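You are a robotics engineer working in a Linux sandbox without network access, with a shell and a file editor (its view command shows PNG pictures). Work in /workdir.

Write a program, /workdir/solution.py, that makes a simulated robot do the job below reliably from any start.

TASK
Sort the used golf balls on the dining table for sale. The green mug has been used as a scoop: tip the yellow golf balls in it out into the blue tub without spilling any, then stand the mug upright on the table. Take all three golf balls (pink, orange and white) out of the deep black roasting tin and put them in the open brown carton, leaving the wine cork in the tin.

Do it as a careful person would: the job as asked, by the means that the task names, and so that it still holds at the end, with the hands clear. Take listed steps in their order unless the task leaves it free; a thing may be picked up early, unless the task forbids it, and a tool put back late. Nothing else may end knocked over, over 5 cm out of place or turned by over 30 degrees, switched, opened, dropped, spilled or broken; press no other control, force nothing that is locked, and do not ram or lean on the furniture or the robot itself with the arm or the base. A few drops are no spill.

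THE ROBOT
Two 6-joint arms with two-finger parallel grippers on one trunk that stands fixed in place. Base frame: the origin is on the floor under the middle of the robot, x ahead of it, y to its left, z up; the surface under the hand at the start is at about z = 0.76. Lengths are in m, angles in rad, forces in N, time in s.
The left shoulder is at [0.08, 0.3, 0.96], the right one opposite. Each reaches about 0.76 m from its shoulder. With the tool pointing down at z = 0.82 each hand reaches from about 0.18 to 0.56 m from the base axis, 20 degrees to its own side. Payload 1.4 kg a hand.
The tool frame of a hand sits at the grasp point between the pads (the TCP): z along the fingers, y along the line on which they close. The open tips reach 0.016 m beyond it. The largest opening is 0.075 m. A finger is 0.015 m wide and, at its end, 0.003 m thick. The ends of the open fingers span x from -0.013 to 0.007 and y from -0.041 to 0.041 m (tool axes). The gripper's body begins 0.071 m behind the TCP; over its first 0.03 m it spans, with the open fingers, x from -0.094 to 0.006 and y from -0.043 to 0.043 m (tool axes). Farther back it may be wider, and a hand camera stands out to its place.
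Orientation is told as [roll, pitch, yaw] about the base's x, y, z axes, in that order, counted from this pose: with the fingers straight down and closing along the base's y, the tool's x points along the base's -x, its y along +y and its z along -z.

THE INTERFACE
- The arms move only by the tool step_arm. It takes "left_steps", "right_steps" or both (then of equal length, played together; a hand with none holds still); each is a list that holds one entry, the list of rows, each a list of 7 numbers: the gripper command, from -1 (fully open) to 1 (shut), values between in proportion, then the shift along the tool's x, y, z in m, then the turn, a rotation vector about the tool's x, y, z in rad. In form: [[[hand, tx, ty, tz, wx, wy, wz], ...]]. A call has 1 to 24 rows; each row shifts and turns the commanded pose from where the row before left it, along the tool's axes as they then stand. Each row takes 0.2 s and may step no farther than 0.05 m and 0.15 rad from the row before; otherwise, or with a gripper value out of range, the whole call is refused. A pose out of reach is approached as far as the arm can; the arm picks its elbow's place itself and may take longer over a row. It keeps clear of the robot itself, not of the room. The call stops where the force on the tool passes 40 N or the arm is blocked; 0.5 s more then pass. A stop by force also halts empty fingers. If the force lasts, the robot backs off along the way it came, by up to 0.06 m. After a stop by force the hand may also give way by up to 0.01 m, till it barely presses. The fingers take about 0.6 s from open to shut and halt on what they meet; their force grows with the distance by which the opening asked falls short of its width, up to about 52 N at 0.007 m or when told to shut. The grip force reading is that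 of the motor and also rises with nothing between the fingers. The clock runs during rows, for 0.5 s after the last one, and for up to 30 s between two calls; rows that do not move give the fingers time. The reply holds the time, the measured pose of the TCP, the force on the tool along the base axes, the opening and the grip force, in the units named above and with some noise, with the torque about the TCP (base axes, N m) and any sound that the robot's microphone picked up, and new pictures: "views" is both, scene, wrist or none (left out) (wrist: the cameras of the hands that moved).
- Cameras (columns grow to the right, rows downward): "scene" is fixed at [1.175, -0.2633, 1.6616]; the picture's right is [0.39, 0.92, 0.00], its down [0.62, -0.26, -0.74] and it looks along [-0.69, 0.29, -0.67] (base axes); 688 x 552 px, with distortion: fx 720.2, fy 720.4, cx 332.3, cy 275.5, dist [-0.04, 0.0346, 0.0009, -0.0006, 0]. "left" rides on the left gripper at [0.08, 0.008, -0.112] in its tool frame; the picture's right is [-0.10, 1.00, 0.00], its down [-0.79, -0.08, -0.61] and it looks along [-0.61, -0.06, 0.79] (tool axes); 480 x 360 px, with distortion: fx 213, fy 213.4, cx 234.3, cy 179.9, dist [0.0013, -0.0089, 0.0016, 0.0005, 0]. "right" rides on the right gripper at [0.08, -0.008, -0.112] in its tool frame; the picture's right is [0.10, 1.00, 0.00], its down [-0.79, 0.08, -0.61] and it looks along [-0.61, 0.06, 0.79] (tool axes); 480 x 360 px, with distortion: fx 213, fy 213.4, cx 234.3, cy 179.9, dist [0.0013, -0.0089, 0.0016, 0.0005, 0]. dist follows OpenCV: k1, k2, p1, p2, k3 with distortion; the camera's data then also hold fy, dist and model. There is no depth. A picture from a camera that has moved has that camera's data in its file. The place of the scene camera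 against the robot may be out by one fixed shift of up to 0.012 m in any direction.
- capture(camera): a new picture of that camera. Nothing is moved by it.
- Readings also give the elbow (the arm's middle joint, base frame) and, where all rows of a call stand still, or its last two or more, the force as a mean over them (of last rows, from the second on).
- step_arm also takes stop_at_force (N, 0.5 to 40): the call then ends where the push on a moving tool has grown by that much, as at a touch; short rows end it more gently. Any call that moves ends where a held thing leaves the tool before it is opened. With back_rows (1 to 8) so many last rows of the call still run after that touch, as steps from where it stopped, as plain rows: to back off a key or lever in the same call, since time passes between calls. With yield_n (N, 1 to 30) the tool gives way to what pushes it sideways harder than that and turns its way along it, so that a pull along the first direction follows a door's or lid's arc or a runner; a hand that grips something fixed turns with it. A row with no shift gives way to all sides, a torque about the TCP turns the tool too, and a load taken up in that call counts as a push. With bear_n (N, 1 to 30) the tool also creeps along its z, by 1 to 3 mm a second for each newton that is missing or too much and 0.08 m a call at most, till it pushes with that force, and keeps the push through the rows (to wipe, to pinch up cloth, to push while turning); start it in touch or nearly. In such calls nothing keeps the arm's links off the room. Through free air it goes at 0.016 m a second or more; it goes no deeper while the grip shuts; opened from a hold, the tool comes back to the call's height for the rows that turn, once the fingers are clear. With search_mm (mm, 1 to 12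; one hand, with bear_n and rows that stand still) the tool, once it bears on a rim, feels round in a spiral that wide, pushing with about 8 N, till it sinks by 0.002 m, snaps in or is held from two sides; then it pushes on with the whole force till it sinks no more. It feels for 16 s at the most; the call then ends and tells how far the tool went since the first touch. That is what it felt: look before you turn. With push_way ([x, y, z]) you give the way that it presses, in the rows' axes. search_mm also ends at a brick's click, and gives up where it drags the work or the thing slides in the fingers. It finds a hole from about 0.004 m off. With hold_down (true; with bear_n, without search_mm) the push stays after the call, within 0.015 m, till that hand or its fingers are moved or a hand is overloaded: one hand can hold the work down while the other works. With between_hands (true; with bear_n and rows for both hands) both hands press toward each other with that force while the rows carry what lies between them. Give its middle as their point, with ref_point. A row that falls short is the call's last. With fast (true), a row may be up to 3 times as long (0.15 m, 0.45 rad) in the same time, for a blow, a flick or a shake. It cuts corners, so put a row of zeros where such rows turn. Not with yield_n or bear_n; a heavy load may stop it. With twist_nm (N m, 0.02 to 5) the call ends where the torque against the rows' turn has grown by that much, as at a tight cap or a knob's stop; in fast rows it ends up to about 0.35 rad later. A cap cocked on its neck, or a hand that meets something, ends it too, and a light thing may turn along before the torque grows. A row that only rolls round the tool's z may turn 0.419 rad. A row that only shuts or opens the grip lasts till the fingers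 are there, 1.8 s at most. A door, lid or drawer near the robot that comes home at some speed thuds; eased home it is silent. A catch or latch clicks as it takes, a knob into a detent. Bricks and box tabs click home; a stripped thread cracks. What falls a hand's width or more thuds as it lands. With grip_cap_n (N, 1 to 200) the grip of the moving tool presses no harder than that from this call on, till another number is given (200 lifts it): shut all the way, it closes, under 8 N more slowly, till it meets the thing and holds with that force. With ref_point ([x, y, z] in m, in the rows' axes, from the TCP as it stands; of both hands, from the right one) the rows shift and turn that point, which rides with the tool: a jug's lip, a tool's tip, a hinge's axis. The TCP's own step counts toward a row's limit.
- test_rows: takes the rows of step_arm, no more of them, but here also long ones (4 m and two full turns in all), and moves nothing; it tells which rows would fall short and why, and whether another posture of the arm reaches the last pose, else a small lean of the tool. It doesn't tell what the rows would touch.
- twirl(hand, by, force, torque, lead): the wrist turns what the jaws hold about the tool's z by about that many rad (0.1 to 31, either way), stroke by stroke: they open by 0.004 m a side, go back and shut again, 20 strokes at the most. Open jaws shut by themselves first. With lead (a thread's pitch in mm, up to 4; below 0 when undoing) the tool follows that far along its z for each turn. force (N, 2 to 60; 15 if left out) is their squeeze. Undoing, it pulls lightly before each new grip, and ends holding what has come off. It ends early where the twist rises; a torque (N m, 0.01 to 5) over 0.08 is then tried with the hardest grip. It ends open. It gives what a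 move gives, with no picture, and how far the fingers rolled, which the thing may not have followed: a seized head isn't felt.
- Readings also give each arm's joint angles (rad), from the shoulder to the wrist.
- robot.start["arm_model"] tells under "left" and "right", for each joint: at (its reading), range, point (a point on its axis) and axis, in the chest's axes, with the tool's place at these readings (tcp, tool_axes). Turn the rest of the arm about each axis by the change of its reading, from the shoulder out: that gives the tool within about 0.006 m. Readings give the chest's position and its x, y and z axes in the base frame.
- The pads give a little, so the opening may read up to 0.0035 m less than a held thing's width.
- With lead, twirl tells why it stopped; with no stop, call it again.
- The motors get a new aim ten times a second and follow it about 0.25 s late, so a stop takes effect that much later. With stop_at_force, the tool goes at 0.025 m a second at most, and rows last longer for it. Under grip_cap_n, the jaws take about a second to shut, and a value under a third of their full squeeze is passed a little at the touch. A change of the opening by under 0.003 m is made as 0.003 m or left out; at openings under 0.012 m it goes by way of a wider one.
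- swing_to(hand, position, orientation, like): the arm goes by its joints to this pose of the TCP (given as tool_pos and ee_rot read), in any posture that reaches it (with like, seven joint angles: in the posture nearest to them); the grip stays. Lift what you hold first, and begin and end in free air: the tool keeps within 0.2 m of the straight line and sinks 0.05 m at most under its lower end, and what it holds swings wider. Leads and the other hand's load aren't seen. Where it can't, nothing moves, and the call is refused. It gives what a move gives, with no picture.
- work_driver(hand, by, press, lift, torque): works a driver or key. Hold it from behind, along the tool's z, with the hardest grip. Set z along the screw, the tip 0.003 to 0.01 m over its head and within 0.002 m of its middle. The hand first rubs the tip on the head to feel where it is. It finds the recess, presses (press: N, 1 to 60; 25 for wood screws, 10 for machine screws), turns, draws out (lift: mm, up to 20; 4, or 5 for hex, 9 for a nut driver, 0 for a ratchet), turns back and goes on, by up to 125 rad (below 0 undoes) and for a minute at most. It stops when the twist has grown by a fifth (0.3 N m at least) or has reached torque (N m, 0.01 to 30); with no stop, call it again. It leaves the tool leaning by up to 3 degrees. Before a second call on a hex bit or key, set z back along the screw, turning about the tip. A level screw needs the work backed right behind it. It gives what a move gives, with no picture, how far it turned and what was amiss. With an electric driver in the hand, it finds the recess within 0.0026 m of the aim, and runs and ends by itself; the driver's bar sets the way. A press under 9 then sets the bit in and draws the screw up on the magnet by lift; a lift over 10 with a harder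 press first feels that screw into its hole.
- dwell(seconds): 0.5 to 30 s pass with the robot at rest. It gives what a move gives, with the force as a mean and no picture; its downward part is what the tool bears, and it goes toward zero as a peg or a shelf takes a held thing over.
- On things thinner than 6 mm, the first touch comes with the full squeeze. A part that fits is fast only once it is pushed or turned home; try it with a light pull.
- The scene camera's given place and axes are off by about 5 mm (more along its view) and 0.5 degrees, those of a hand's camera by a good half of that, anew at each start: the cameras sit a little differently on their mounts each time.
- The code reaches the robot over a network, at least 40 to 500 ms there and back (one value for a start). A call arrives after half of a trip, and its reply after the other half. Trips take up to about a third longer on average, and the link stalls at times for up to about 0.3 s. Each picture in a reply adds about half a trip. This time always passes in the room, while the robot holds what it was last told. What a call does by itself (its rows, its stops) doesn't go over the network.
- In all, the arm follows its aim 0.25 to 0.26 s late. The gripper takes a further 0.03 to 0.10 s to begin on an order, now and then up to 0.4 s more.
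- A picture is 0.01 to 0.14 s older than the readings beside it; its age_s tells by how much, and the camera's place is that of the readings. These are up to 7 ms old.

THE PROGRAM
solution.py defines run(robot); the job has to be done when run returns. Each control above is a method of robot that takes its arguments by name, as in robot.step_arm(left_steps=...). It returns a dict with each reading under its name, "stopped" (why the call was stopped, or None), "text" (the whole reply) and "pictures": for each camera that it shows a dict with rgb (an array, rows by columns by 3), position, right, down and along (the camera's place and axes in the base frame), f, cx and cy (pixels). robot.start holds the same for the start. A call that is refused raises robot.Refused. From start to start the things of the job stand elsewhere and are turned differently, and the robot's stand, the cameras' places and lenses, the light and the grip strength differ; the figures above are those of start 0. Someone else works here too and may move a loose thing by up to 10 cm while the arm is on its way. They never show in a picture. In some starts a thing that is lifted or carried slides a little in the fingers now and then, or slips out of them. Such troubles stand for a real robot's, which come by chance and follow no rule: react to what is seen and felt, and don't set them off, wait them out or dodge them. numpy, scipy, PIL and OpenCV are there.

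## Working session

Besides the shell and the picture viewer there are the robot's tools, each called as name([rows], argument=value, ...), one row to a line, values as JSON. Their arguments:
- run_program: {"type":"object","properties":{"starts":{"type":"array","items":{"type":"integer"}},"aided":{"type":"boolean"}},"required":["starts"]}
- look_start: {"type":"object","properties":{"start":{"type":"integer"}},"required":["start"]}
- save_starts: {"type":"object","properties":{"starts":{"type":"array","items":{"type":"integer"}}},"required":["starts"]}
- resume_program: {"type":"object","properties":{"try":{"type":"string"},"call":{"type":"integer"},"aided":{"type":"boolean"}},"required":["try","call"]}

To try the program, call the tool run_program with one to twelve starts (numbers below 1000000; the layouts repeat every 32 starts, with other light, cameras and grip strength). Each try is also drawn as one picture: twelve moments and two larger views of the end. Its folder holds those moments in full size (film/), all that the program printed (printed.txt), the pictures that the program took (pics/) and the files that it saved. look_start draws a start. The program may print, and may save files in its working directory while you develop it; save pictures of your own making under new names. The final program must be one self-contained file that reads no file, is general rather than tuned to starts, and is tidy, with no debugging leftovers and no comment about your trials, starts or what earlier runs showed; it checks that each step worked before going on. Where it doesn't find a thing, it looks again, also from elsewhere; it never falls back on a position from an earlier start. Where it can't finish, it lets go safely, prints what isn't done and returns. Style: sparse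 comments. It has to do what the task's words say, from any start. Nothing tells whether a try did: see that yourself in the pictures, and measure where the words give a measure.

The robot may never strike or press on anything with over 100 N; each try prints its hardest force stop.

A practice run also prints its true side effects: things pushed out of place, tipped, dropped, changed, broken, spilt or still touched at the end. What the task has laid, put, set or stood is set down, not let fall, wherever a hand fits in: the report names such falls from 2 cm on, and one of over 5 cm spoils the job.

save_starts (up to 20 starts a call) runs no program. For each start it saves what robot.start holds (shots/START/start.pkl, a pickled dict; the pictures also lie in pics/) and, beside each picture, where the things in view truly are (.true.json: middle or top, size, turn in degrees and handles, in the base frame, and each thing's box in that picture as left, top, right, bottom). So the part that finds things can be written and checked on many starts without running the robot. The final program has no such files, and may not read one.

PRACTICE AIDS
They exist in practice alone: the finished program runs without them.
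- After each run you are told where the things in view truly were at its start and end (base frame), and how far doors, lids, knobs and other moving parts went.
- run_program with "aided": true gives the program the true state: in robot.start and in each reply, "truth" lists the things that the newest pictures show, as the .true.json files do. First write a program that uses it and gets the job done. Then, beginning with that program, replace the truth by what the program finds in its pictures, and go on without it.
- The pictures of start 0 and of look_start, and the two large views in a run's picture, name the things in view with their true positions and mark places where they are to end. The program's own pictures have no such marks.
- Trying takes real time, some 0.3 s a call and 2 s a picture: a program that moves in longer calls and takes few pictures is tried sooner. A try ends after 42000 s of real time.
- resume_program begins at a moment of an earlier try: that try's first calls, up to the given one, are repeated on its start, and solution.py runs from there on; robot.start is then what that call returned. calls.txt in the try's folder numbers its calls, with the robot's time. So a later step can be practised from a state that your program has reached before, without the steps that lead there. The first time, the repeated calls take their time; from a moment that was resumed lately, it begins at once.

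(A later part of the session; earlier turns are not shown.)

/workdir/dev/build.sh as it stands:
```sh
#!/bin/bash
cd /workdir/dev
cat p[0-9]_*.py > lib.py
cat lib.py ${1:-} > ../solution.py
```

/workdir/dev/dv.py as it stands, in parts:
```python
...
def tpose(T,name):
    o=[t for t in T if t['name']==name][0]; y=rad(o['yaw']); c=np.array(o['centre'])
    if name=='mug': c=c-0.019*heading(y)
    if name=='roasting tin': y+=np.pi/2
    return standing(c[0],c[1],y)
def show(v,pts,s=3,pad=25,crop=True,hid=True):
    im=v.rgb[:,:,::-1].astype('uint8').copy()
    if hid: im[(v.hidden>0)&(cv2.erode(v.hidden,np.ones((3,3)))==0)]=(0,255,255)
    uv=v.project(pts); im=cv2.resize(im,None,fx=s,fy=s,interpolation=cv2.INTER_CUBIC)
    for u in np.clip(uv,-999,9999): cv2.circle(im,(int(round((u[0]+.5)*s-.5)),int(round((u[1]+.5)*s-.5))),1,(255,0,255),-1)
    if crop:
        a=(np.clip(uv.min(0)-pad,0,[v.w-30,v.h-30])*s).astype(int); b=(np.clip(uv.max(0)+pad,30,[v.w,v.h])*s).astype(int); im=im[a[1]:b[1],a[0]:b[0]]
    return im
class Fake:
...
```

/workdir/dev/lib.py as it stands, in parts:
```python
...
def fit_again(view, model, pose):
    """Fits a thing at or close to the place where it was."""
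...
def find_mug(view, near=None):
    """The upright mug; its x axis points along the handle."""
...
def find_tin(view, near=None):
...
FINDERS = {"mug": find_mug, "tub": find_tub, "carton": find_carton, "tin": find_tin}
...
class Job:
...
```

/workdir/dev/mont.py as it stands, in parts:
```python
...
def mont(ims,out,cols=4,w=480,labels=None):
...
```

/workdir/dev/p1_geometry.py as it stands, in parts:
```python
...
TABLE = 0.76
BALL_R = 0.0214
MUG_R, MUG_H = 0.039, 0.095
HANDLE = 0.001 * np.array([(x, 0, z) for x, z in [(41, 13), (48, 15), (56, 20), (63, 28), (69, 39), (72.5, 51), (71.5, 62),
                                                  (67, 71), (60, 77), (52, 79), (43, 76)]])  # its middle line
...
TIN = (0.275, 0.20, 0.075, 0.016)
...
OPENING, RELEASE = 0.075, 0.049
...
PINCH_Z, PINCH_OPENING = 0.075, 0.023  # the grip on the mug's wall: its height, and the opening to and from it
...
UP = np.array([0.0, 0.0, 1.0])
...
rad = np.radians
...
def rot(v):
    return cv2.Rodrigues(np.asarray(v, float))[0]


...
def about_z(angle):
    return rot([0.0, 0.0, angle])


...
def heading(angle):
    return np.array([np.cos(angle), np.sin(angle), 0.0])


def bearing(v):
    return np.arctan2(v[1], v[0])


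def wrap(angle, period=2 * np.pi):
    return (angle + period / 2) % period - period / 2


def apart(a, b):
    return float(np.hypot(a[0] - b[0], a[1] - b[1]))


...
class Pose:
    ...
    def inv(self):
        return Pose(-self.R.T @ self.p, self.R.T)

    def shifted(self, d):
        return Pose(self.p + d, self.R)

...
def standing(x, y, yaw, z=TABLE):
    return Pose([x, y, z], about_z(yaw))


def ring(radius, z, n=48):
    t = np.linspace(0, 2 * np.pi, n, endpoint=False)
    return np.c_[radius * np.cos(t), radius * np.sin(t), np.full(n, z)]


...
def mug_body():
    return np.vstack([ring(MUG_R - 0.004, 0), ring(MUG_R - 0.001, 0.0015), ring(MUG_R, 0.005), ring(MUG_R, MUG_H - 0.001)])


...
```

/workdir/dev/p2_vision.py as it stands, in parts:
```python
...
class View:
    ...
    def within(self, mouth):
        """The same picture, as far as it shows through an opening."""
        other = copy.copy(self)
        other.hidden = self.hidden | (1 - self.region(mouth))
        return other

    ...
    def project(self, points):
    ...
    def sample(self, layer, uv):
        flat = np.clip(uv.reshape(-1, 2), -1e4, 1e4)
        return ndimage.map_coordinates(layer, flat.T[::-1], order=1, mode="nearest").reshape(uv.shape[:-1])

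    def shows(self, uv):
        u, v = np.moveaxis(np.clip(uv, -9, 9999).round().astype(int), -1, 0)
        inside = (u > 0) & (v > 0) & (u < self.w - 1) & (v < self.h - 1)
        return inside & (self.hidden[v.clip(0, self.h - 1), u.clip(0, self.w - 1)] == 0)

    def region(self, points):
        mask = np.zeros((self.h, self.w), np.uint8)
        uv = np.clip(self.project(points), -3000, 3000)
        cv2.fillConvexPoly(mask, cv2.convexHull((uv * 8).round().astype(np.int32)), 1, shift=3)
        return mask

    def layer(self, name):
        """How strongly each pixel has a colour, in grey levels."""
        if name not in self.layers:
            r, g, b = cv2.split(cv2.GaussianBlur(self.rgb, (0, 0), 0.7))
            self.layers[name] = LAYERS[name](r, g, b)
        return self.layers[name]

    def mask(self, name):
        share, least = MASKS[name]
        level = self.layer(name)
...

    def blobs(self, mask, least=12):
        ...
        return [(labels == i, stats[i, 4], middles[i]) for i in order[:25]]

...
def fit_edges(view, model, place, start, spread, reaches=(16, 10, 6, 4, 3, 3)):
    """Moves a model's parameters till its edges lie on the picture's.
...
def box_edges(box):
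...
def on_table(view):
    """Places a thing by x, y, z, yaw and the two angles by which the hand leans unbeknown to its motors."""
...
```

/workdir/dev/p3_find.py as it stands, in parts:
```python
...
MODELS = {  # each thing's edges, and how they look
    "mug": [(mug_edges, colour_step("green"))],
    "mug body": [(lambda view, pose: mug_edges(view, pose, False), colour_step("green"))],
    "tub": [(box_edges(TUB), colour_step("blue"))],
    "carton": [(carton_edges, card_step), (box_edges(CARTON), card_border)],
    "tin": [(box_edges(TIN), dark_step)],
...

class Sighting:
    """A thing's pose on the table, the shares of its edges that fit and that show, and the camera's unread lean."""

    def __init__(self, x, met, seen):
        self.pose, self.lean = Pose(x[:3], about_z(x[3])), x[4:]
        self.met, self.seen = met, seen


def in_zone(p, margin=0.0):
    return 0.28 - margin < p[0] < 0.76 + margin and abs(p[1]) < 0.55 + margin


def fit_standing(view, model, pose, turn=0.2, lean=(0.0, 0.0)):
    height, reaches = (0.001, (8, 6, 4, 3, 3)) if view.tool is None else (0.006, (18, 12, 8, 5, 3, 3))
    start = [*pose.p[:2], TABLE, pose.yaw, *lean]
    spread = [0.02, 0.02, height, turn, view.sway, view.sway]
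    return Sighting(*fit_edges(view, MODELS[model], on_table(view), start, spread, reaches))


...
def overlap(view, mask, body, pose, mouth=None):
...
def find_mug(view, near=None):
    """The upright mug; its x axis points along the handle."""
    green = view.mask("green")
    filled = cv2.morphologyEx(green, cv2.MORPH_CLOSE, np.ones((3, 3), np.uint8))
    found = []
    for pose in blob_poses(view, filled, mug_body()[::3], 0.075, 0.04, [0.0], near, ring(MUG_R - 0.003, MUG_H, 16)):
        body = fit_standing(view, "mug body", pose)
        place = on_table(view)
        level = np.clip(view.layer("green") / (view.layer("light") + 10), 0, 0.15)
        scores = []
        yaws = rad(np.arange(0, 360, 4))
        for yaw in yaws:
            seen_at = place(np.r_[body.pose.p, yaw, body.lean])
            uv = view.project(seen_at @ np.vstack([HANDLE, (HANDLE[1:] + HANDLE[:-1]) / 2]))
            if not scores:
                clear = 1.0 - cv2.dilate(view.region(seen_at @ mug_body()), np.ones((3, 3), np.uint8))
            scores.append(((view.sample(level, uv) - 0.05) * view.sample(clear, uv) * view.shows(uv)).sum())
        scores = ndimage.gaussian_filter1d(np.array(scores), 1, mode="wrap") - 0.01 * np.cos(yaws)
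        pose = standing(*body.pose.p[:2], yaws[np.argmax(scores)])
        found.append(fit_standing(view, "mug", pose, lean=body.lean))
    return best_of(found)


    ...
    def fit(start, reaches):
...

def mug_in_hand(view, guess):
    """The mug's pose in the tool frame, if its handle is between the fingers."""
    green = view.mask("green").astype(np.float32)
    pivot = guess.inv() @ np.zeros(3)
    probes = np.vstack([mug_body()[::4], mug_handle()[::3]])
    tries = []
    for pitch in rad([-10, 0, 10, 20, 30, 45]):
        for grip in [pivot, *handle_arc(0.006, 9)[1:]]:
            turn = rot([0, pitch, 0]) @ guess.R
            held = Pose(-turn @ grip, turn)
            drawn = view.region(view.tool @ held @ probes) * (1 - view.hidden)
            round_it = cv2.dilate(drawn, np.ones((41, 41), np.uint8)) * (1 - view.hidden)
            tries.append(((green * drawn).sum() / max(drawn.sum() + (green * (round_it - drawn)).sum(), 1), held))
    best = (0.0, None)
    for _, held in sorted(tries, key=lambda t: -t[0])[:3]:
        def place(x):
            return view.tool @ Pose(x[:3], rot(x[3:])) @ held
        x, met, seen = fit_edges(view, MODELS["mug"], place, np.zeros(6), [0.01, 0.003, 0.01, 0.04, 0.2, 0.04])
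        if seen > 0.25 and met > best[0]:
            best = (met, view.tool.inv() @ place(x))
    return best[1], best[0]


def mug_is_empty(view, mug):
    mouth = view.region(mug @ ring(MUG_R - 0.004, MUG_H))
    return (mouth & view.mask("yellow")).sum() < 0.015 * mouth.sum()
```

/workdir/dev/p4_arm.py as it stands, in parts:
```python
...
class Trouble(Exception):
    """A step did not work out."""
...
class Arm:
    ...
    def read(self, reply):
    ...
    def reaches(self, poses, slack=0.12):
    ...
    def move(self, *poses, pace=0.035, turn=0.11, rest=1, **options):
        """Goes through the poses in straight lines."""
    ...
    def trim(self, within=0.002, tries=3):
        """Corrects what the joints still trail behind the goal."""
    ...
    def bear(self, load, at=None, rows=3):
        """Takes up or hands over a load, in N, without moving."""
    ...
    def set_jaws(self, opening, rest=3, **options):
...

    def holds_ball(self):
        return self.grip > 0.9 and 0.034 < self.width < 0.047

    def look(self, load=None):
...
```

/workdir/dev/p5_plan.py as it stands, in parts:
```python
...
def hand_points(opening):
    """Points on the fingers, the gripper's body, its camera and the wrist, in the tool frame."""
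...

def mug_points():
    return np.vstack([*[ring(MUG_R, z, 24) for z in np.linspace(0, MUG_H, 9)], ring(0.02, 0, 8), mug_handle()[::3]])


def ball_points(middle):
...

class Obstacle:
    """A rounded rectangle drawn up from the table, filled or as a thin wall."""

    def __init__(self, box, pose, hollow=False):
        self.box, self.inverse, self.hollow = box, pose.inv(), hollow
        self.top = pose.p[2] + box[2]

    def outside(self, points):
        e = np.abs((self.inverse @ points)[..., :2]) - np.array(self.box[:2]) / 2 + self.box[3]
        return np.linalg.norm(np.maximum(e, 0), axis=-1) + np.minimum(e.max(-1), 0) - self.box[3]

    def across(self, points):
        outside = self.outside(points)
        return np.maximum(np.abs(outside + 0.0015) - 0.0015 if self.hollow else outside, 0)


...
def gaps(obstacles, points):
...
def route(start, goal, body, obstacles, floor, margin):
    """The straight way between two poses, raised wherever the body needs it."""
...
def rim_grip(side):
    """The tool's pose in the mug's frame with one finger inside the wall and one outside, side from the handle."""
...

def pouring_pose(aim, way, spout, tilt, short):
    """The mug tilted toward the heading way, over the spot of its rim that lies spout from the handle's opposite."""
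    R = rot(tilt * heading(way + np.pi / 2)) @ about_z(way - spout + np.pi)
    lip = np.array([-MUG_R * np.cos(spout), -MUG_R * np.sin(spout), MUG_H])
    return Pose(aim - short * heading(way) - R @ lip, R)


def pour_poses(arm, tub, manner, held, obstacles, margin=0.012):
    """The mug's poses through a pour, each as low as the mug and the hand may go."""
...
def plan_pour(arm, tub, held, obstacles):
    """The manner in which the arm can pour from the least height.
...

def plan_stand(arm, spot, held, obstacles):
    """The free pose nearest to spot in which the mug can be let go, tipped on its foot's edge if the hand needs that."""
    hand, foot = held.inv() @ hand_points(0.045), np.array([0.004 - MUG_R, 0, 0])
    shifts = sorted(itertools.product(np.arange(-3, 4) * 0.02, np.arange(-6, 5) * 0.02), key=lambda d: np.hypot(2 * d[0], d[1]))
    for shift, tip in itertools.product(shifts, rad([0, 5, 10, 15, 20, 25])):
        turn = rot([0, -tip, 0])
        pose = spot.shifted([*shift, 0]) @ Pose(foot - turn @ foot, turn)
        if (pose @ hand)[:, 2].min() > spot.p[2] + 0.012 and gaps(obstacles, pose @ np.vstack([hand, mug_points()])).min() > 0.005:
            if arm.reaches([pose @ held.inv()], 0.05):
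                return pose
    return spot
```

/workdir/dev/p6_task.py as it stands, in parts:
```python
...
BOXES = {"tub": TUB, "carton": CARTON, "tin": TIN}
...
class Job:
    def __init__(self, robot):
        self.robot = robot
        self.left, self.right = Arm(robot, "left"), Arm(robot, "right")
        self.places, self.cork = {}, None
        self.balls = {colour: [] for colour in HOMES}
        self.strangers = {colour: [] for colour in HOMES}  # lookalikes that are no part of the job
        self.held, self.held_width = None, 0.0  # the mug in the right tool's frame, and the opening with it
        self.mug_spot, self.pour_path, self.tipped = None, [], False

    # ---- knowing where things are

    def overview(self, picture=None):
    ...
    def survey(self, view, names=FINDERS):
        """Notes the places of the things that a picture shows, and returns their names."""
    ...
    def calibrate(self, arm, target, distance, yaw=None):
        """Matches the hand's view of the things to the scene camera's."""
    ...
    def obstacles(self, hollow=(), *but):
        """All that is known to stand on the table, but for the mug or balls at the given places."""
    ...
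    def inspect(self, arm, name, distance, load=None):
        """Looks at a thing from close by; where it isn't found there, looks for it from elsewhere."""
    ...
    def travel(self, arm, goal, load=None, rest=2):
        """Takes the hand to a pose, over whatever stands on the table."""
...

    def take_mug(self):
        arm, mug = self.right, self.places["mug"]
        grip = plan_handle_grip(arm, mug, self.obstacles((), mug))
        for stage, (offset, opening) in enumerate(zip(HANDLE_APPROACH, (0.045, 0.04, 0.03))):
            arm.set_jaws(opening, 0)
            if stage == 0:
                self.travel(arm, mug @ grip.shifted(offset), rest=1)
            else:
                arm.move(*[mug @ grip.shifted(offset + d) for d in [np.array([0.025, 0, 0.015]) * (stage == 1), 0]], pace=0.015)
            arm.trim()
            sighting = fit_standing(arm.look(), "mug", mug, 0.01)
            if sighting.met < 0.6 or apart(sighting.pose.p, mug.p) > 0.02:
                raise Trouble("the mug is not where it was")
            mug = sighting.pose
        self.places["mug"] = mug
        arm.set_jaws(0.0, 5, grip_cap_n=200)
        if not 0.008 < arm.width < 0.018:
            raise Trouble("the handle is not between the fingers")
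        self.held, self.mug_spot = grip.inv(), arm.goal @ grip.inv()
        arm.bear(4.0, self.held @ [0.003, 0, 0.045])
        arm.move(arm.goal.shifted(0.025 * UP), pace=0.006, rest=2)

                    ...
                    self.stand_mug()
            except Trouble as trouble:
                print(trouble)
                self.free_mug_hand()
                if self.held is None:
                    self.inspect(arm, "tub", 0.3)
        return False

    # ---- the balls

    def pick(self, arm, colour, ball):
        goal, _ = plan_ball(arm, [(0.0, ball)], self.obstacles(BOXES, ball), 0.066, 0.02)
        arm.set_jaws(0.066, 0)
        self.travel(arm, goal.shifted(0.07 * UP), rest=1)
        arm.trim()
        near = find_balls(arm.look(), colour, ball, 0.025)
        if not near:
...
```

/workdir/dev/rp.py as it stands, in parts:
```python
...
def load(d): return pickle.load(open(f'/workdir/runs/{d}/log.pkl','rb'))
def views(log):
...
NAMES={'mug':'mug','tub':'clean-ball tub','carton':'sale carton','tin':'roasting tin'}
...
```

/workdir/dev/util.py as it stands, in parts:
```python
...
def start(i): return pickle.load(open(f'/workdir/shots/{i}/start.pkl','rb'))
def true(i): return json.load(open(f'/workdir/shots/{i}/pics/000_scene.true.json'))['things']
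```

```bash
cd /workdir/dev; cat > ed.py <<'EOF'
def sub(f,a,b):
    s=open(f).read(); assert s.count(a)==1,(f,a,s.count(a)); open(f,'w').write(s.replace(a,b,1))
def between(f,a,b,new):
    s=open(f).read(); i=s.index(a); j=s.index(b,i) if b else len(s); open(f,'w').write(s[:i]+new+s[j:])
EOF
python3 - <<'EOF'
from ed import *
between('p3_find.py','class Sighting','def in_zone','''class Sighting:
    """A thing's pose on the table, its pose as the leaning camera sees it, and the shares of its edges that fit and show."""

    def __init__(self, view, x, met, seen):
        self.pose, self.lean, self.apparent = Pose(x[:3], about_z(x[3])), x[4:], on_table(view)(x)
        self.met, self.seen = met, seen


''')
sub('p3_find.py','return Sighting(*fit_edges','return Sighting(view, *fit_edges')
between('p3_find.py','        place = on_table(view)\n        level','        scores = ndimage.gauss','''        level = np.clip(view.layer("green") / (view.layer("light") + 10), 0, 0.15)
        clear = 1.0 - cv2.dilate(view.region(body.apparent @ mug_body()), np.ones((3, 3), np.uint8))
        scores = []
        yaws = rad(np.arange(0, 360, 4))
        for yaw in yaws:
            turned = body.apparent @ standing(0, 0, yaw - body.pose.yaw, 0)
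            uv = view.project(turned @ np.vstack([HANDLE, (HANDLE[1:] + HANDLE[:-1]) / 2]))
            scores.append(((view.sample(level, uv) - 0.05) * view.sample(clear, uv) * view.shows(uv)).sum())
''')
between('p3_find.py','def mug_in_hand',None,'''def mug_in_hand(view, guess):
    """The mug's pose in the tool frame, if its wall is between the fingers, and the share of its edges that fit."""
    green = max(view.blobs(view.mask("green") & (1 - view.hidden)), key=lambda blob: blob[1], default=None)
    if green is None:
        return guess, 0.0
    blob, body = green[0].astype(np.uint8), mug_body()[::3]
    tries = [Pose(np.zeros(3), rot([0, pitch, 0])) @ guess @ standing(0, 0, 0, -slid)
             for pitch in rad([-30, -15, 0, 15, 30]) for slid in (0.0, 0.01, 0.02, 0.03)]
    best = (guess, 0.0)
    for held in [guess, *sorted(tries, key=lambda t: -overlap(view, blob, body, view.tool @ t))[:4]]:
        def place(x):
            return view.tool @ Pose(x[:3], rot(x[3:])) @ held
        spread = [0.01, 0.005, 0.01, 0.15, 0.15, 0.15]
        x, met, seen = fit_edges(view, MODELS["mug"], place, np.zeros(6), spread, (24, 16, 10, 6, 4, 3, 3))
        if seen > 0.4 and met > best[1]:
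            best = (view.tool.inv() @ place(x), met)
        if best[1] > 0.85:
            break
    return best


def mug_contents(view, mug):
    """The side, counted from the handle, on which the mug's top ball leans on the wall; None if no ball shows."""
    mug = fit_standing(view, "mug", mug, 0.05).apparent
    view = view.within(mug @ ring(MUG_R - 0.004, MUG_H))
    yellow = view.mask("yellow") & (1 - view.hidden)
    if yellow.sum() < 0.015 * (1 - view.hidden).sum():
        return None
    bright = yellow & (view.layer("light") > 0.6 * np.percentile(view.layer("light")[yellow > 0], 80))
    return max(rad(np.arange(0, 360, 10)), key=lambda side: overlap(view, bright, ball_points(0.0135 * heading(side) + 0.062 * UP), mug))


''')
s=open('p5_plan.py').read(); i=s.index('def mug_points'); j=s.index('class Obstacle'); part=s[i:j]; open('p5_plan.py','w').write(s[:i]+s[j:]); open('p1_geometry.py','a').write(part)
sub('p5_plan.py','def pouring_pose','''def plan_grip(arm, mug, shunned, obstacles):
    """The grip that keeps off the shunned sides and leaves the handle out of the way of the pour."""
    options = []
    for side in rad(np.arange(50, 311, 10)):
        poses = [(mug @ rim_grip(side)).shifted(dz * UP) for dz in (0.08, 0.0)]
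        if arm.reaches(poses):
            room = min(gaps(obstacles, poses[1] @ hand_points(PINCH_OPENING)).min(), 0.015)
            crowding = sum(max(rad(65) - abs(wrap(side - other)), 0) for other in shunned)
            options.append((5 * crowding + abs(side - rad(140)) - 300 * room, side))
    if not options:
        raise Trouble("the mug is out of reach")
    return rim_grip(min(options)[1])


def pouring_pose''')
between('p5_plan.py','def plan_stand',None,'''def plan_stand(arm, spot, held, obstacles):
    """The free pose nearest to spot in which the mug can be let go."""
    body = np.vstack([held.inv() @ hand_points(PINCH_OPENING), mug_points()])
    shifts = sorted(itertools.product(np.arange(-3, 4) * 0.02, np.arange(-6, 5) * 0.02), key=lambda d: np.hypot(2 * d[0], d[1]))
    for shift, turn in itertools.product(shifts, rad([0, -20, 20, -40, 40])):
        pose = spot.shifted([*shift, 0]) @ standing(0, 0, turn, 0)
        if gaps(obstacles, pose @ body).min() > 0.008 and arm.reaches([pose.shifted(dz * UP) @ held.inv() for dz in (0.06, 0)], 0.05):
            return pose
    return spot


''')
between('p6_task.py','    def take_mug','    # ---- the balls','''    def take_mug(self, ball_side):
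        arm, mug = self.right, self.places["mug"]
        grip = plan_grip(arm, mug, [ball_side, *self.blocked[-1:]], self.obstacles((), mug))
        above = grip.shifted(0.05 * UP)
        arm.set_jaws(PINCH_OPENING, 0)
        self.travel(arm, mug @ above, rest=1)
        for _ in range(3):
            arm.trim()
            sighting = fit_standing(arm.look(), "mug", mug, 0.01)
            off, mug = apart(sighting.pose.p, mug.p), sighting.pose
            if sighting.met < 0.55 or off > 0.02:
                raise Trouble("the mug is not where it was")
            if off < 0.005:
                break
            arm.move(mug @ above, pace=0.012)
        self.places["mug"] = mug
        arm.move(mug @ grip.shifted(0.04 * UP), mug @ grip, pace=0.01)
        arm.trim(0.003, 1)
        held, met = mug_in_hand(arm.look(), grip.inv())
        if met < 0.6 or apart(held.inv().p, grip.p) > 0.012:
            raise Trouble("the mug is not where it was")
        if held.inv().p[2] > PINCH_Z + 0.009:
            self.blocked.append(bearing(grip.p))
            raise Trouble("the finger does not go into the mug")
        self.mug_spot = arm.tool @ held
        arm.set_jaws(0.0, 5, grip_cap_n=200)
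        if not arm.holds_mug():
            raise Trouble("the mug's wall is not between the fingers")
        self.held = held
        arm.bear(4.0, held @ MUG_MIDDLE)
        arm.move(arm.goal.shifted(0.022 * UP), pace=0.006)

    def leave_mug(self):
        arm = self.right
        self.held, self.pour_path, arm.load = None, [], 0.0
        arm.set_jaws(PINCH_OPENING, 4)
        arm.move(arm.goal.shifted(0.06 * UP), pace=0.012)

    def check_mug(self):
        """Measures how the mug sits in the hand."""
        arm = self.right
        if not arm.holds_mug():
            raise Trouble("the mug has left the hand")
        held, met = mug_in_hand(arm.look(), self.held)
        self.held_width = arm.width
        if met > 0.6:
            self.held, arm.load_at = held, held @ MUG_MIDDLE

    def check_tub(self):
        before = self.places["tub"]
        if "tub" not in self.survey(self.overview(), BOXES) or apart(self.places["tub"].p, before.p) > 0.025:
            raise Trouble("the tub is not where it was")

    def carry_mug(self, *poses, **options):
        self.right.move(*[pose @ self.held.inv() for pose in poses], **options)
        if abs(self.right.width - self.held_width) > 0.0008:
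            self.check_mug()

    def carry_upright(self, goal):
        body = np.vstack([mug_points(), self.held.inv() @ hand_points(self.right.width)])
        self.carry_mug(*route(self.right.goal @ self.held, goal, body, self.obstacles(), TABLE + 0.008, 0.012), pace=0.02, turn=0.08)

    def pour(self):
        arm = self.right

        def manner():
            return plan_pour(arm, self.places["tub"], self.held, self.obstacles(["tub"]))

        def path(how, margin):
            return pour_poses(arm, self.places["tub"], how, self.held, self.obstacles(["tub"]), margin)

        self.check_mug()
        self.carry_upright(path(manner(), 0.012)[0])
        self.check_tub()
        self.check_mug()
        if self.held.inv().p[2] > PINCH_Z + 0.014:
            raise Trouble("the mug has slid too far down")
        how = manner()
        self.pour_path = path(how, 0.016)
        self.carry_mug(*self.pour_path[:5], pace=0.015, turn=0.07)
        arm.trim(0.003, 2)
        self.check_mug()
        self.check_tub()
        self.pour_path, self.tipped = path(how, 0.014), True
        *slow, steep, steepest = self.pour_path[5:]
        for pose in slow:
            self.carry_mug(pose, pace=0.01, turn=0.03, rest=2)
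        arm.load = 3.1
        ends = [steep, steepest] if arm.reaches([pose @ self.held.inv() for pose in self.pour_path], 0.05) else [steep]
        self.carry_mug(*ends, pace=0.01, turn=0.05, rest=5)

    def stand_mug(self):
        arm = self.right
        if self.pour_path:
            upright = (arm.goal @ self.held).R[2, 2]
            back = [pose.shifted(0.006 * UP) for pose in self.pour_path[::-1] if pose.R[2, 2] > upright]
            self.carry_mug((arm.goal @ self.held).shifted(0.006 * UP), *back, pace=0.025, turn=0.1)
            self.pour_path = []
        self.survey(self.overview(), BOXES)
        self.check_mug()
        self.carry_upright(plan_stand(arm, self.mug_spot, self.held, self.obstacles()).shifted(0.018 * UP))
        self.check_mug()
        spot = plan_stand(arm, self.mug_spot, self.held, self.obstacles())
        arm.move(spot.shifted(0.005 * UP) @ self.held.inv(), pace=0.006)
        arm.bear(0.0)
        arm.move(spot.shifted(-0.002 * UP) @ self.held.inv(), pace=0.004)
        self.places["mug"] = standing(*spot.p[:2], spot.yaw)
        self.leave_mug()

    def free_mug_hand(self):
        arm = self.right
        for _ in range(3):
            try:
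                if self.held is not None and arm.holds_mug():
                    self.stand_mug()
                elif arm.goal.p[2] < TABLE + 0.14 or self.held is not None:
                    self.leave_mug()
                return
            except Trouble as trouble:
                print(trouble)

    def empty_mug(self):
        """Returns whether the mug stands empty."""
        arm = self.right
        self.calibrate(arm, np.array([0.52, -0.1, TABLE]), 0.42, 0.1)
        self.calibrate(arm, self.places["tub"].p + 0.04 * UP, 0.28)
        for tries_left in range(6, -1, -1):
            try:
                arm.set_jaws(OPENING, 0)
                ball_side = mug_contents(self.inspect(arm, "mug", 0.26), self.places["mug"])
                if self.tipped and ball_side is None:
                    return True
                if tries_left:
                    self.take_mug(ball_side or 0.0)
                    self.pour()
                    self.stand_mug()
            except Trouble as trouble:
                print(trouble)
                self.free_mug_hand()
                if self.held is None:
                    self.inspect(arm, "tub", 0.3)
        return False

''')
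sub('p6_task.py','''        self.mug_spot, self.pour_path, self.tipped = None, [], False
''','''        self.mug_spot, self.pour_path, self.tipped = None, [], False
        self.blocked = []  # the sides of the mug at which a finger did not go in
''')
sub('p1_geometry.py','MUG_R, MUG_H = 0.039, 0.095\n','MUG_R, MUG_H, MUG_MIDDLE = 0.039, 0.095, np.array([0.003, 0.0, 0.045])\n')
sub('p4_arm.py','    def holds_ball(self):','''    def holds_mug(self):
        return self.grip > 0.9 and 0.0025 < self.width < 0.015

    def holds_ball(self):''')
EOF
./build.sh; python3 t23.py; cat grab.py; ls cases | head -50; cat rp.py
```

```text
015_start97 20 open b 144 r 36.6 h 2.3 z 79.5 lean 43.5 roll -0.5 met 0.88 seen 0.93
015_start97 20 shut b 148 r 36.0 h -1.2 z 79.4 lean 42.9 roll -0.5 met 0.89 seen 0.87
015_start97 45 open b 144 r 38.7 h 3.1 z 73.5 lean 43.3 roll -1.0 met 0.87 seen 0.91
015_start97 45 shut b 146 r 34.7 h 2.1 z 73.0 lean 43.1 roll -0.6 met 0.89 seen 0.85
015_start12 24 open b 124 r 35.0 h 4.5 z 81.3 lean 46.4 roll -0.9 met 0.85 seen 0.93
015_start12 24 shut b 136 r 35.9 h -2.0 z 80.6 lean 42.1 roll -2.9 met 0.83 seen 0.88
015_start12 45 open b 142 r 34.9 h 1.6 z 78.2 lean 33.6 roll 0.3 met 0.87 seen 0.94
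015_start12 45 shut b 148 r 37.3 h -2.1 z 78.2 lean 33.1 roll -0.4 met 0.86 seen 0.87
015_start114 19 open b 143 r 34.8 h 1.8 z 87.0 lean 43.5 roll -1.0 met 0.87 seen 0.94
015_start114 19 shut b 138 r 36.3 h 4.1 z 87.8 lean 43.5 roll -1.8 met 0.85 seen 0.92
015_start114 47 open b 105 r 37.9 h 5.4 z 91.1 lean 51.2 roll -1.4 met 0.82 seen 0.73
015_start114 47 shut b 119 r 35.8 h -0.8 z 88.9 lean 48.1 roll -2.2 met 0.83 seen 0.91
# replays runs and stores every call of the finders with its view and the truth -> /tmp/cases_RUN.pkl
from dv import *
from rp import *
import copy
def grab(d):
    r=Replay(load(d)); cases=[]; look=lib.Arm.look; ov=lib.Job.overview; J=[]
    init=lib.Job.__init__
    def jinit(j,rob): init(j,rob); J.append(j)
    def state(): j=J[0]; return dict(places=dict(j.places),balls=copy.deepcopy(j.balls),held=j.held)
    def nlook(a,*x,**k):
        v=look(a,*x,**k); c=copy.copy(v); c.layers={}; c.rgb=c.rgb.astype('uint8'); cases.append(dict(i=r.i,side=a.side,view=c,truth=r.truth,width=a.width,**state())); return v
    def nov(j,*x,**k):
        v=ov(j,*x,**k); c=copy.copy(v); c.layers={}; c.rgb=c.rgb.astype('uint8'); cases.append(dict(i=r.i,side='scene',view=c,truth=r.truth,**state())); return v
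    lib.Arm.look=nlook; lib.Job.overview=nov; lib.Job.__init__=jinit
    try: lib.run(r)
    except Done: pass
    lib.Arm.look=look; lib.Job.overview=ov; lib.Job.__init__=init
    os.makedirs('/workdir/dev/cases',exist_ok=True); pickle.dump(cases,open(f'/workdir/dev/cases/{d}.pkl','wb'))
def cases(d):
    C=pickle.load(open(f'/workdir/dev/cases/{d}.pkl','rb'))
    for c in C: c['view'].rgb=c['view'].rgb.astype('float32')
    return C
if __name__=='__main__':
    for d in sys.argv[1:]: grab(d)
009_start10.pkl
009_start15.pkl
009_start3.pkl
# offline replay of a logged run with instrumented finders
from dv import *
import os; LOOSE=os.environ.get('LOOSE')
class Done(BaseException): pass
class Replay:
    class Refused(Exception): pass
    def __init__(s,log): s.log=log; s.i=0; s.start=log[0][2]; s.truth=s.start.get('truth')
    def __getattr__(s,n):
        def call(**kw):
            s.i+=1
            if s.i>=len(s.log): raise Done
            m,k,o=s.log[s.i]
            if LOOSE:
                if n!='capture': s.i-=1; j=s.i+1; 
                if n!='capture':
                    while j<len(s.log) and s.log[j][0]!='capture': j+=1
                    s.i=j-1
                    while s.log[j-1][0]=='capture': j-=1
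                    return s.log[j-1][2]
                while s.i<len(s.log) and s.log[s.i][0]!='capture': s.i+=1
                if s.i>=len(s.log): raise Done
                m,k,o=s.log[s.i]
            if m!=n or k.get('camera')!=kw.get('camera') or set(k)!=set(kw): print('diverged at',s.i,m,n); raise Done
            if 'refused' in o: raise s.Refused(o['refused'])
            if o.get('pictures') and 'truth' in o: s.truth=o['truth']
            return o
        return call
def load(d): return pickle.load(open(f'/workdir/runs/{d}/log.pkl','rb'))
def views(log):
    st={}
    for i,(n,kw,o) in enumerate(log):
        if 'left_tool_pos' in o: st=o
        for k,p in (o.get('pictures') or {}).items():
            yield i,k,(View(p) if k=='scene' else View(p,toolpose(st,k),st[k+'_grip_width'])),o.get('truth')
NAMES={'mug':'mug','tub':'clean-ball tub','carton':'sale carton','tin':'roasting tin'}
def terr(r,name,s):
    try: m=tpose(r.truth,NAMES[name]); return f"err {((s.pose.p-m.p)*1e3).round(0)} {np.degrees(wrap(s.pose.yaw-m.yaw,np.pi/2)):.1f}"
    except Exception: return f'at {s.pose.p.round(3)}'
def sight(r,name,s): return 'NONE' if s is None else f"{terr(r,name,s)} met {s.met:.2f} seen {s.seen:.2f} lean {np.degrees(s.lean).round(1)}"
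if __name__=='__main__':
  orig={k:getattr(lib,k) for k in dir(lib)}; F=dict(lib.FINDERS); LEARN=lib.Arm.learn
  for d in sys.argv[1:]:
    print('##',d); r=Replay(load(d)); depth=[0]
    def wrapf(f,show):
        def g(*a,**k):
            depth[0]+=1
            try: o=f(*a,**k)
            finally: depth[0]-=1
            if depth[0]==0 and not (k.get('doubt') or (isinstance(a[0],View) and a[0].tool is None and r.i and not os.environ.get('ALL'))): print(r.i,show(o,*a,**k))
            return o
        return g
    for name in F:
        lib.FINDERS[name]=wrapf(F[name],lambda o,*a,name=name,**k:f'{name} {sight(r,name,o)}'); setattr(lib,'find_'+name,lib.FINDERS[name])
    lib.fit_again=wrapf(orig['fit_again'],lambda o,v,e,*a,**k:'refit '+e+' '+sight(r,e.split()[0],o))
    lib.fit_standing=wrapf(orig['fit_standing'],lambda o,v,e,*a,**k:'fit '+e+' '+sight(r,e.split()[0],o))
    def berr(p):
        T=[np.array(t['centre']) for t in r.truth or [] if 'golf' in t['name']]
        return ((p-min(T,key=lambda c:np.linalg.norm(c-p)))*1e3).round(0) if T else p.round(3)
    lib.find_balls=wrapf(orig['find_balls'],lambda o,v,c,*a,**k:f'{c} '+' '.join(str(berr(p)) for p in o)+(f' in tool {((v.tool.inv()@o[0])*1e3).round(1)}' if o and v.tool is not None else ''))
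    lib.mug_in_hand=wrapf(orig['mug_in_hand'],lambda o,v,g:f'in hand met {o[1]:.2f} '+(f'd {((o[0].p-g.p)*1e3).round(1)} {np.degrees(rotvec(o[0].R@g.R.T)).round(1)}' if o[0] else ''))
    lib.plan_ball=wrapf(orig['plan_ball'],lambda o,*a,**k:f'plan {o[0].p.round(3)} yaw {np.degrees(wrap(o[0].yaw+np.pi)):.0f} lean {np.degrees(np.arccos(min(-o[0].R[2,2],1))):.0f} room {o[1]:.3f}' if o[0] else 'no plan')
    lib.locate=wrapf(orig['locate'],lambda o,v,t:f'locate met {o[1]:.2f} '+(f'{((o[0]@v.tool.p-v.tool.p)*1e3).round()} {np.degrees(rotvec(o[0].R)).round(1)}' if o[0] else ''))
    def learn(a,*pairs):
        LEARN(a,*pairs); print(r.i,a.side,'learn',np.degrees(a.errors[:6]).round(1),(a.errors[6:]*1e3).round(0),'res',[int(1e3*np.linalg.norm(a.forward(q)[0]@x-k,axis=1).max()) for q,x,k in a.marks])
    lib.Arm.learn=learn
    lib.find_cork=wrapf(orig['find_cork'],lambda o,*a:f"cork {o if o is None else [((o-t['centre'])*1e3).round() for t in r.truth or [] if 'cork' in t['name']]}")
    lib.mug_is_empty=wrapf(orig['mug_is_empty'],lambda o,*a:f'empty {o}')
    try: lib.run(r)
    except Done: pass
    except lib.Trouble as e: print('Trouble',e)
```

```bash
cd /workdir/dev; sed -i "s/lib.mug_is_empty=wrapf(orig\['mug_is_empty'\],lambda o,\*a:f'empty {o}')/lib.mug_contents=wrapf(orig['mug_contents'],lambda o,*a:f'contents {o and np.degrees(o)}')/" rp.py; cat > t27.py <<'EOF'
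from rp import *
import glob
E=[]
for s in sorted(map(int,os.listdir('../shots'))):
    st=start(s); j=Job(Fake(st)); v=j.overview(st['pictures']['scene']); f=j.survey(v); T=true(s); out=[]
    for k in FINDERS:
        try: m=tpose(T,NAMES[k])
        except IndexError: continue
        if k not in f: out.append(k+' missing'); continue
        e=apart(j.places[k].p,m.p)*1e3; dy=np.degrees(wrap(j.places[k].yaw-m.yaw,2*np.pi if k=='mug' else np.pi/2))
        if k=='mug': E.append(dy)
        if e>24 or abs(dy)>8: out.append('%s %.0f %.0f'%(k,e,dy))
    if out: print(s,out)
print('mug yaw',np.mean(E),np.std(E))
out=[]
for f in sorted(glob.glob('/workdir/runs/01[01]*/log.pkl')):
    log=pickle.load(open(f,'rb')); V=[(i,v,T) for i,k,v,T in views(log) if k=='right' and i>0]
    i,v,T=V[2]; s=find_mug(v); c=s and mug_contents(v,s.pose)
    out.append('%s met %.2f %s'%(f.split('/')[3][9:],s.met if s else 0,c and round(np.degrees(c))))
print(' | '.join(out))
EOF
time python3 t27.py
```

```text
8 ['carton missing']
12 ['carton missing']
13 ['tin 27 -0']
16 ['carton 24 -0', 'tin 25 -0']
19 ['mug 28 1']
31 ['tin missing']
5143 ['tin 25 -2']
5213 ['mug 14 -9']
70001 ['tin missing']
70071 ['tin missing']
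70106 ['mug 27 -2', 'tub 31 -2', 'carton 29 -0', 'tin 39 0']
400002 ['tin 183 2']
400072 ['tin missing']
900007 ['tin missing']
900042 ['tin missing']
mug yaw -0.21566297078112887 1.595409986039638
12 met 0.93 70 | 21 met 0.89 70 | 26 met 0.95 70 | 29 met 0.94 70 | 31 met 0.93 60 | 8 met 0.89 60 | 101 met 0.94 70 | 102 met 0.93 60 | 105 met 0.95 70 | 107 met 0.85 50 | 109 met 0.94 70 | 110 met 0.95 70 | 112 met 0.92 70 | 113 met 0.95 70 | 114 met 0.95 70 | 97 met 0.90 70 | 98 met 0.94 60
real	0m58.563s
user	0m57.700s
sys	0m0.672s
```

```bash
cd /workdir/dev; cat > t28.py <<'EOF'
from rp import *
ims=[];labs=[]
for s in (400002,70001,70071,400072,900007,70106):
    st=start(s); j=Job(Fake(st)); v=j.overview(st['pictures']['scene']); t=find_tin(v)
    p=t.pose if t else tpose(true(s),'roasting tin'); t2=fit_again(v,'tin',tpose(true(s),'roasting tin'))
    ims.append(show(v,box_edges(TIN)(v,p)[0],s=1,crop=False)); labs.append(f'{s} {t and round(t.met,2)} {t and round(t.seen,2)} true {t2.met:.2f} {t2.seen:.2f}')
mont(ims,'m.png',3,560,labs)
EOF
python3 t28.py
```

```text
(no output)
```

View /workdir/dev/m.png

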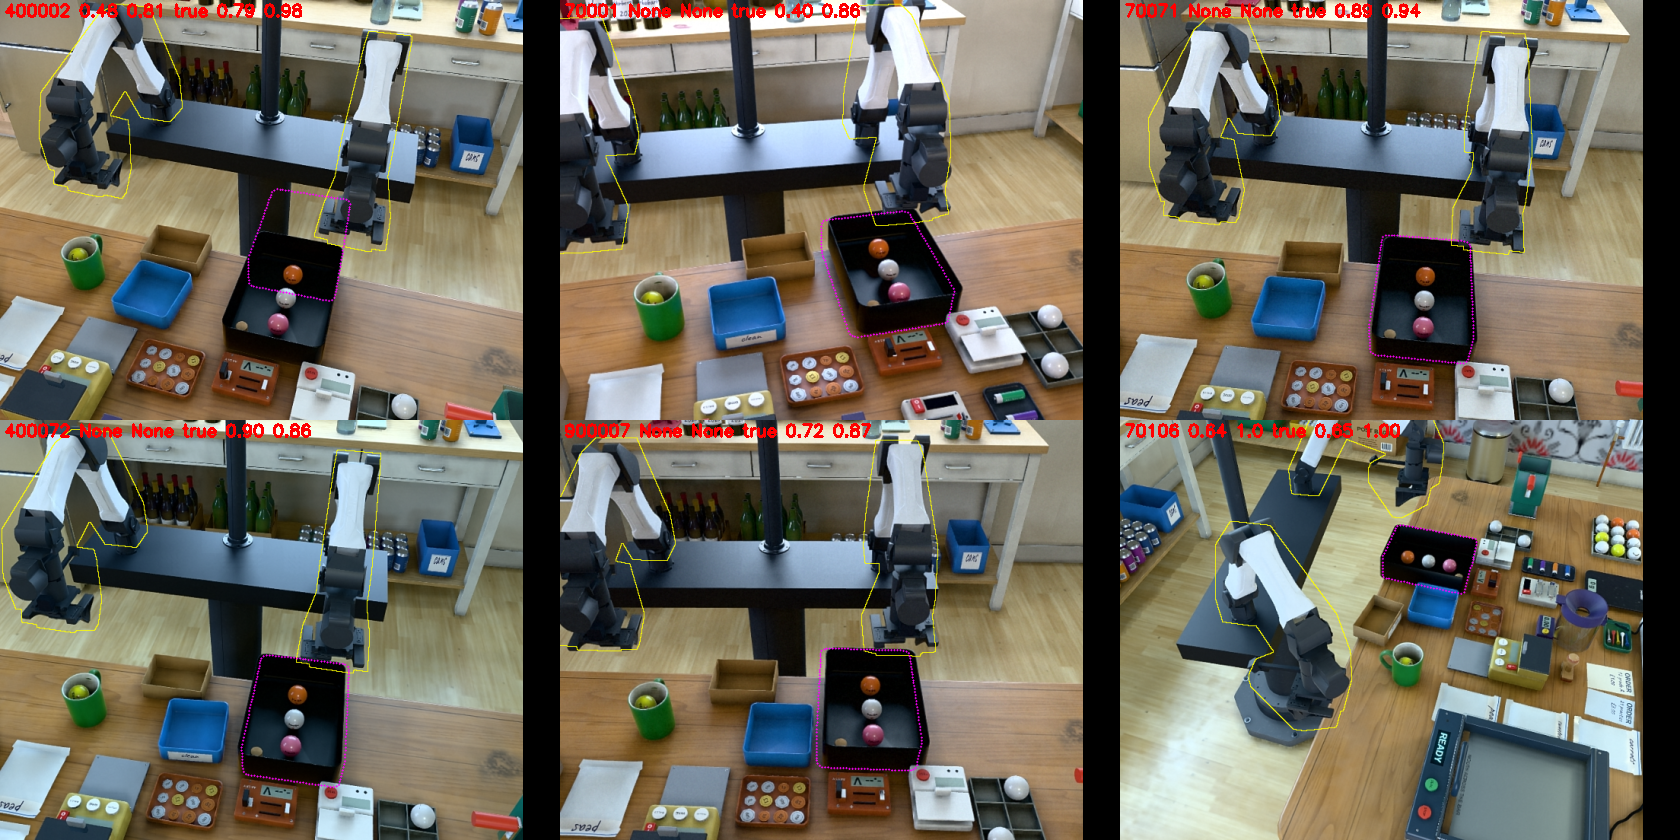

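save_starts(starts=[1200,13301,25402,37503,49604,61705,73806,85907,98008,110109,122210,134311,146412,158513,170614,182715,194816,206917,219018,231119])

```text
shots/1200: start.pkl, pics/000_scene.true.json, pics/000_right.true.json, pics/000_left.true.json
shots/13301: start.pkl, pics/000_scene.true.json, pics/000_right.true.json, pics/000_left.true.json
shots/25402: start.pkl, pics/000_scene.true.json, pics/000_right.true.json, pics/000_left.true.json
shots/37503: start.pkl, pics/000_scene.true.json, pics/000_right.true.json, pics/000_left.true.json
shots/49604: start.pkl, pics/000_scene.true.json, pics/000_right.true.json, pics/000_left.true.json
shots/61705: start.pkl, pics/000_scene.true.json, pics/000_right.true.json, pics/000_left.true.json
shots/73806: start.pkl, pics/000_scene.true.json, pics/000_right.true.json, pics/000_left.true.json
shots/85907: start.pkl, pics/000_scene.true.json, pics/000_right.true.json, pics/000_left.true.json
shots/98008: start.pkl, pics/000_scene.true.json, pics/000_right.true.json, pics/000_left.true.json
shots/110109: start.pkl, pics/000_scene.true.json, pics/000_right.true.json, pics/000_left.true.json
shots/122210: start.pkl, pics/000_scene.true.json, pics/000_right.true.json, pics/000_left.true.json
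shots/134311: start.pkl, pics/000_scene.true.json, pics/000_right.true.json, pics/000_left.true.json
shots/146412: start.pkl, pics/000_scene.true.json, pics/000_right.true.json, pics/000_left.true.json
shots/158513: start.pkl, pics/000_scene.true.json, pics/000_right.true.json, pics/000_left.true.json
shots/170614: start.pkl, pics/000_scene.true.json, pics/000_right.true.json, pics/000_left.true.json
shots/182715: start.pkl, pics/000_scene.true.json, pics/000_right.true.json, pics/000_left.true.json
shots/194816: start.pkl, pics/000_scene.true.json, pics/000_right.true.json, pics/000_left.true.json
shots/206917: start.pkl, pics/000_scene.true.json, pics/000_right.true.json, pics/000_left.true.json
shots/219018: start.pkl, pics/000_scene.true.json, pics/000_right.true.json, pics/000_left.true.json
shots/231119: start.pkl, pics/000_scene.true.json, pics/000_right.true.json, pics/000_left.true.json
```

save_starts(starts=[243220,255321,267422,279523,291624,303725,315826,327927,340028,352129,364230,376331,388432,412634,424735,436836,448937,461038,473139,485240])

```text
shots/243220: start.pkl, pics/000_scene.true.json, pics/000_right.true.json, pics/000_left.true.json
shots/255321: start.pkl, pics/000_scene.true.json, pics/000_right.true.json, pics/000_left.true.json
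shots/267422: start.pkl, pics/000_scene.true.json, pics/000_right.true.json, pics/000_left.true.json
shots/279523: start.pkl, pics/000_scene.true.json, pics/000_right.true.json, pics/000_left.true.json
shots/291624: start.pkl, pics/000_scene.true.json, pics/000_right.true.json, pics/000_left.true.json
shots/303725: start.pkl, pics/000_scene.true.json, pics/000_right.true.json, pics/000_left.true.json
shots/315826: start.pkl, pics/000_scene.true.json, pics/000_right.true.json, pics/000_left.true.json
shots/327927: start.pkl, pics/000_scene.true.json, pics/000_right.true.json, pics/000_left.true.json
shots/340028: start.pkl, pics/000_scene.true.json, pics/000_right.true.json, pics/000_left.true.json
shots/352129: start.pkl, pics/000_scene.true.json, pics/000_right.true.json, pics/000_left.true.json
shots/364230: start.pkl, pics/000_scene.true.json, pics/000_right.true.json, pics/000_left.true.json
shots/376331: start.pkl, pics/000_scene.true.json, pics/000_right.true.json, pics/000_left.true.json
shots/388432: start.pkl, pics/000_scene.true.json, pics/000_right.true.json, pics/000_left.true.json
shots/412634: start.pkl, pics/000_scene.true.json, pics/000_right.true.json, pics/000_left.true.json
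shots/424735: start.pkl, pics/000_scene.true.json, pics/000_right.true.json, pics/000_left.true.json
shots/436836: start.pkl, pics/000_scene.true.json, pics/000_right.true.json, pics/000_left.true.json
shots/448937: start.pkl, pics/000_scene.true.json, pics/000_right.true.json, pics/000_left.true.json
shots/461038: start.pkl, pics/000_scene.true.json, pics/000_right.true.json, pics/000_left.true.json
shots/473139: start.pkl, pics/000_scene.true.json, pics/000_right.true.json, pics/000_left.true.json
shots/485240: start.pkl, pics/000_scene.true.json, pics/000_right.true.json, pics/000_left.true.json
```

save_starts(starts=[40,75,150,201,260,333,404,477,550,623,696,769,842,915,1001,2002,3003,10004,20005,30006])

```text
shots/40: start.pkl, pics/000_scene.true.json, pics/000_right.true.json, pics/000_left.true.json
shots/75: start.pkl, pics/000_scene.true.json, pics/000_right.true.json, pics/000_left.true.json
shots/150: start.pkl, pics/000_scene.true.json, pics/000_right.true.json, pics/000_left.true.json
shots/201: start.pkl, pics/000_scene.true.json, pics/000_right.true.json, pics/000_left.true.json
shots/260: start.pkl, pics/000_scene.true.json, pics/000_right.true.json, pics/000_left.true.json
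shots/333: start.pkl, pics/000_scene.true.json, pics/000_right.true.json, pics/000_left.true.json
shots/404: start.pkl, pics/000_scene.true.json, pics/000_right.true.json, pics/000_left.true.json
shots/477: start.pkl, pics/000_scene.true.json, pics/000_right.true.json, pics/000_left.true.json
shots/550: start.pkl, pics/000_scene.true.json, pics/000_right.true.json, pics/000_left.true.json
shots/623: start.pkl, pics/000_scene.true.json, pics/000_right.true.json, pics/000_left.true.json
shots/696: start.pkl, pics/000_scene.true.json, pics/000_right.true.json, pics/000_left.true.json
shots/769: start.pkl, pics/000_scene.true.json, pics/000_right.true.json, pics/000_left.true.json
shots/842: start.pkl, pics/000_scene.true.json, pics/000_right.true.json, pics/000_left.true.json
shots/915: start.pkl, pics/000_scene.true.json, pics/000_right.true.json, pics/000_left.true.json
shots/1001: start.pkl, pics/000_scene.true.json, pics/000_right.true.json, pics/000_left.true.json
shots/2002: start.pkl, pics/000_scene.true.json, pics/000_right.true.json, pics/000_left.true.json
shots/3003: start.pkl, pics/000_scene.true.json, pics/000_right.true.json, pics/000_left.true.json
shots/10004: start.pkl, pics/000_scene.true.json, pics/000_right.true.json, pics/000_left.true.json
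shots/20005: start.pkl, pics/000_scene.true.json, pics/000_right.true.json, pics/000_left.true.json
shots/30006: start.pkl, pics/000_scene.true.json, pics/000_right.true.json, pics/000_left.true.json
```

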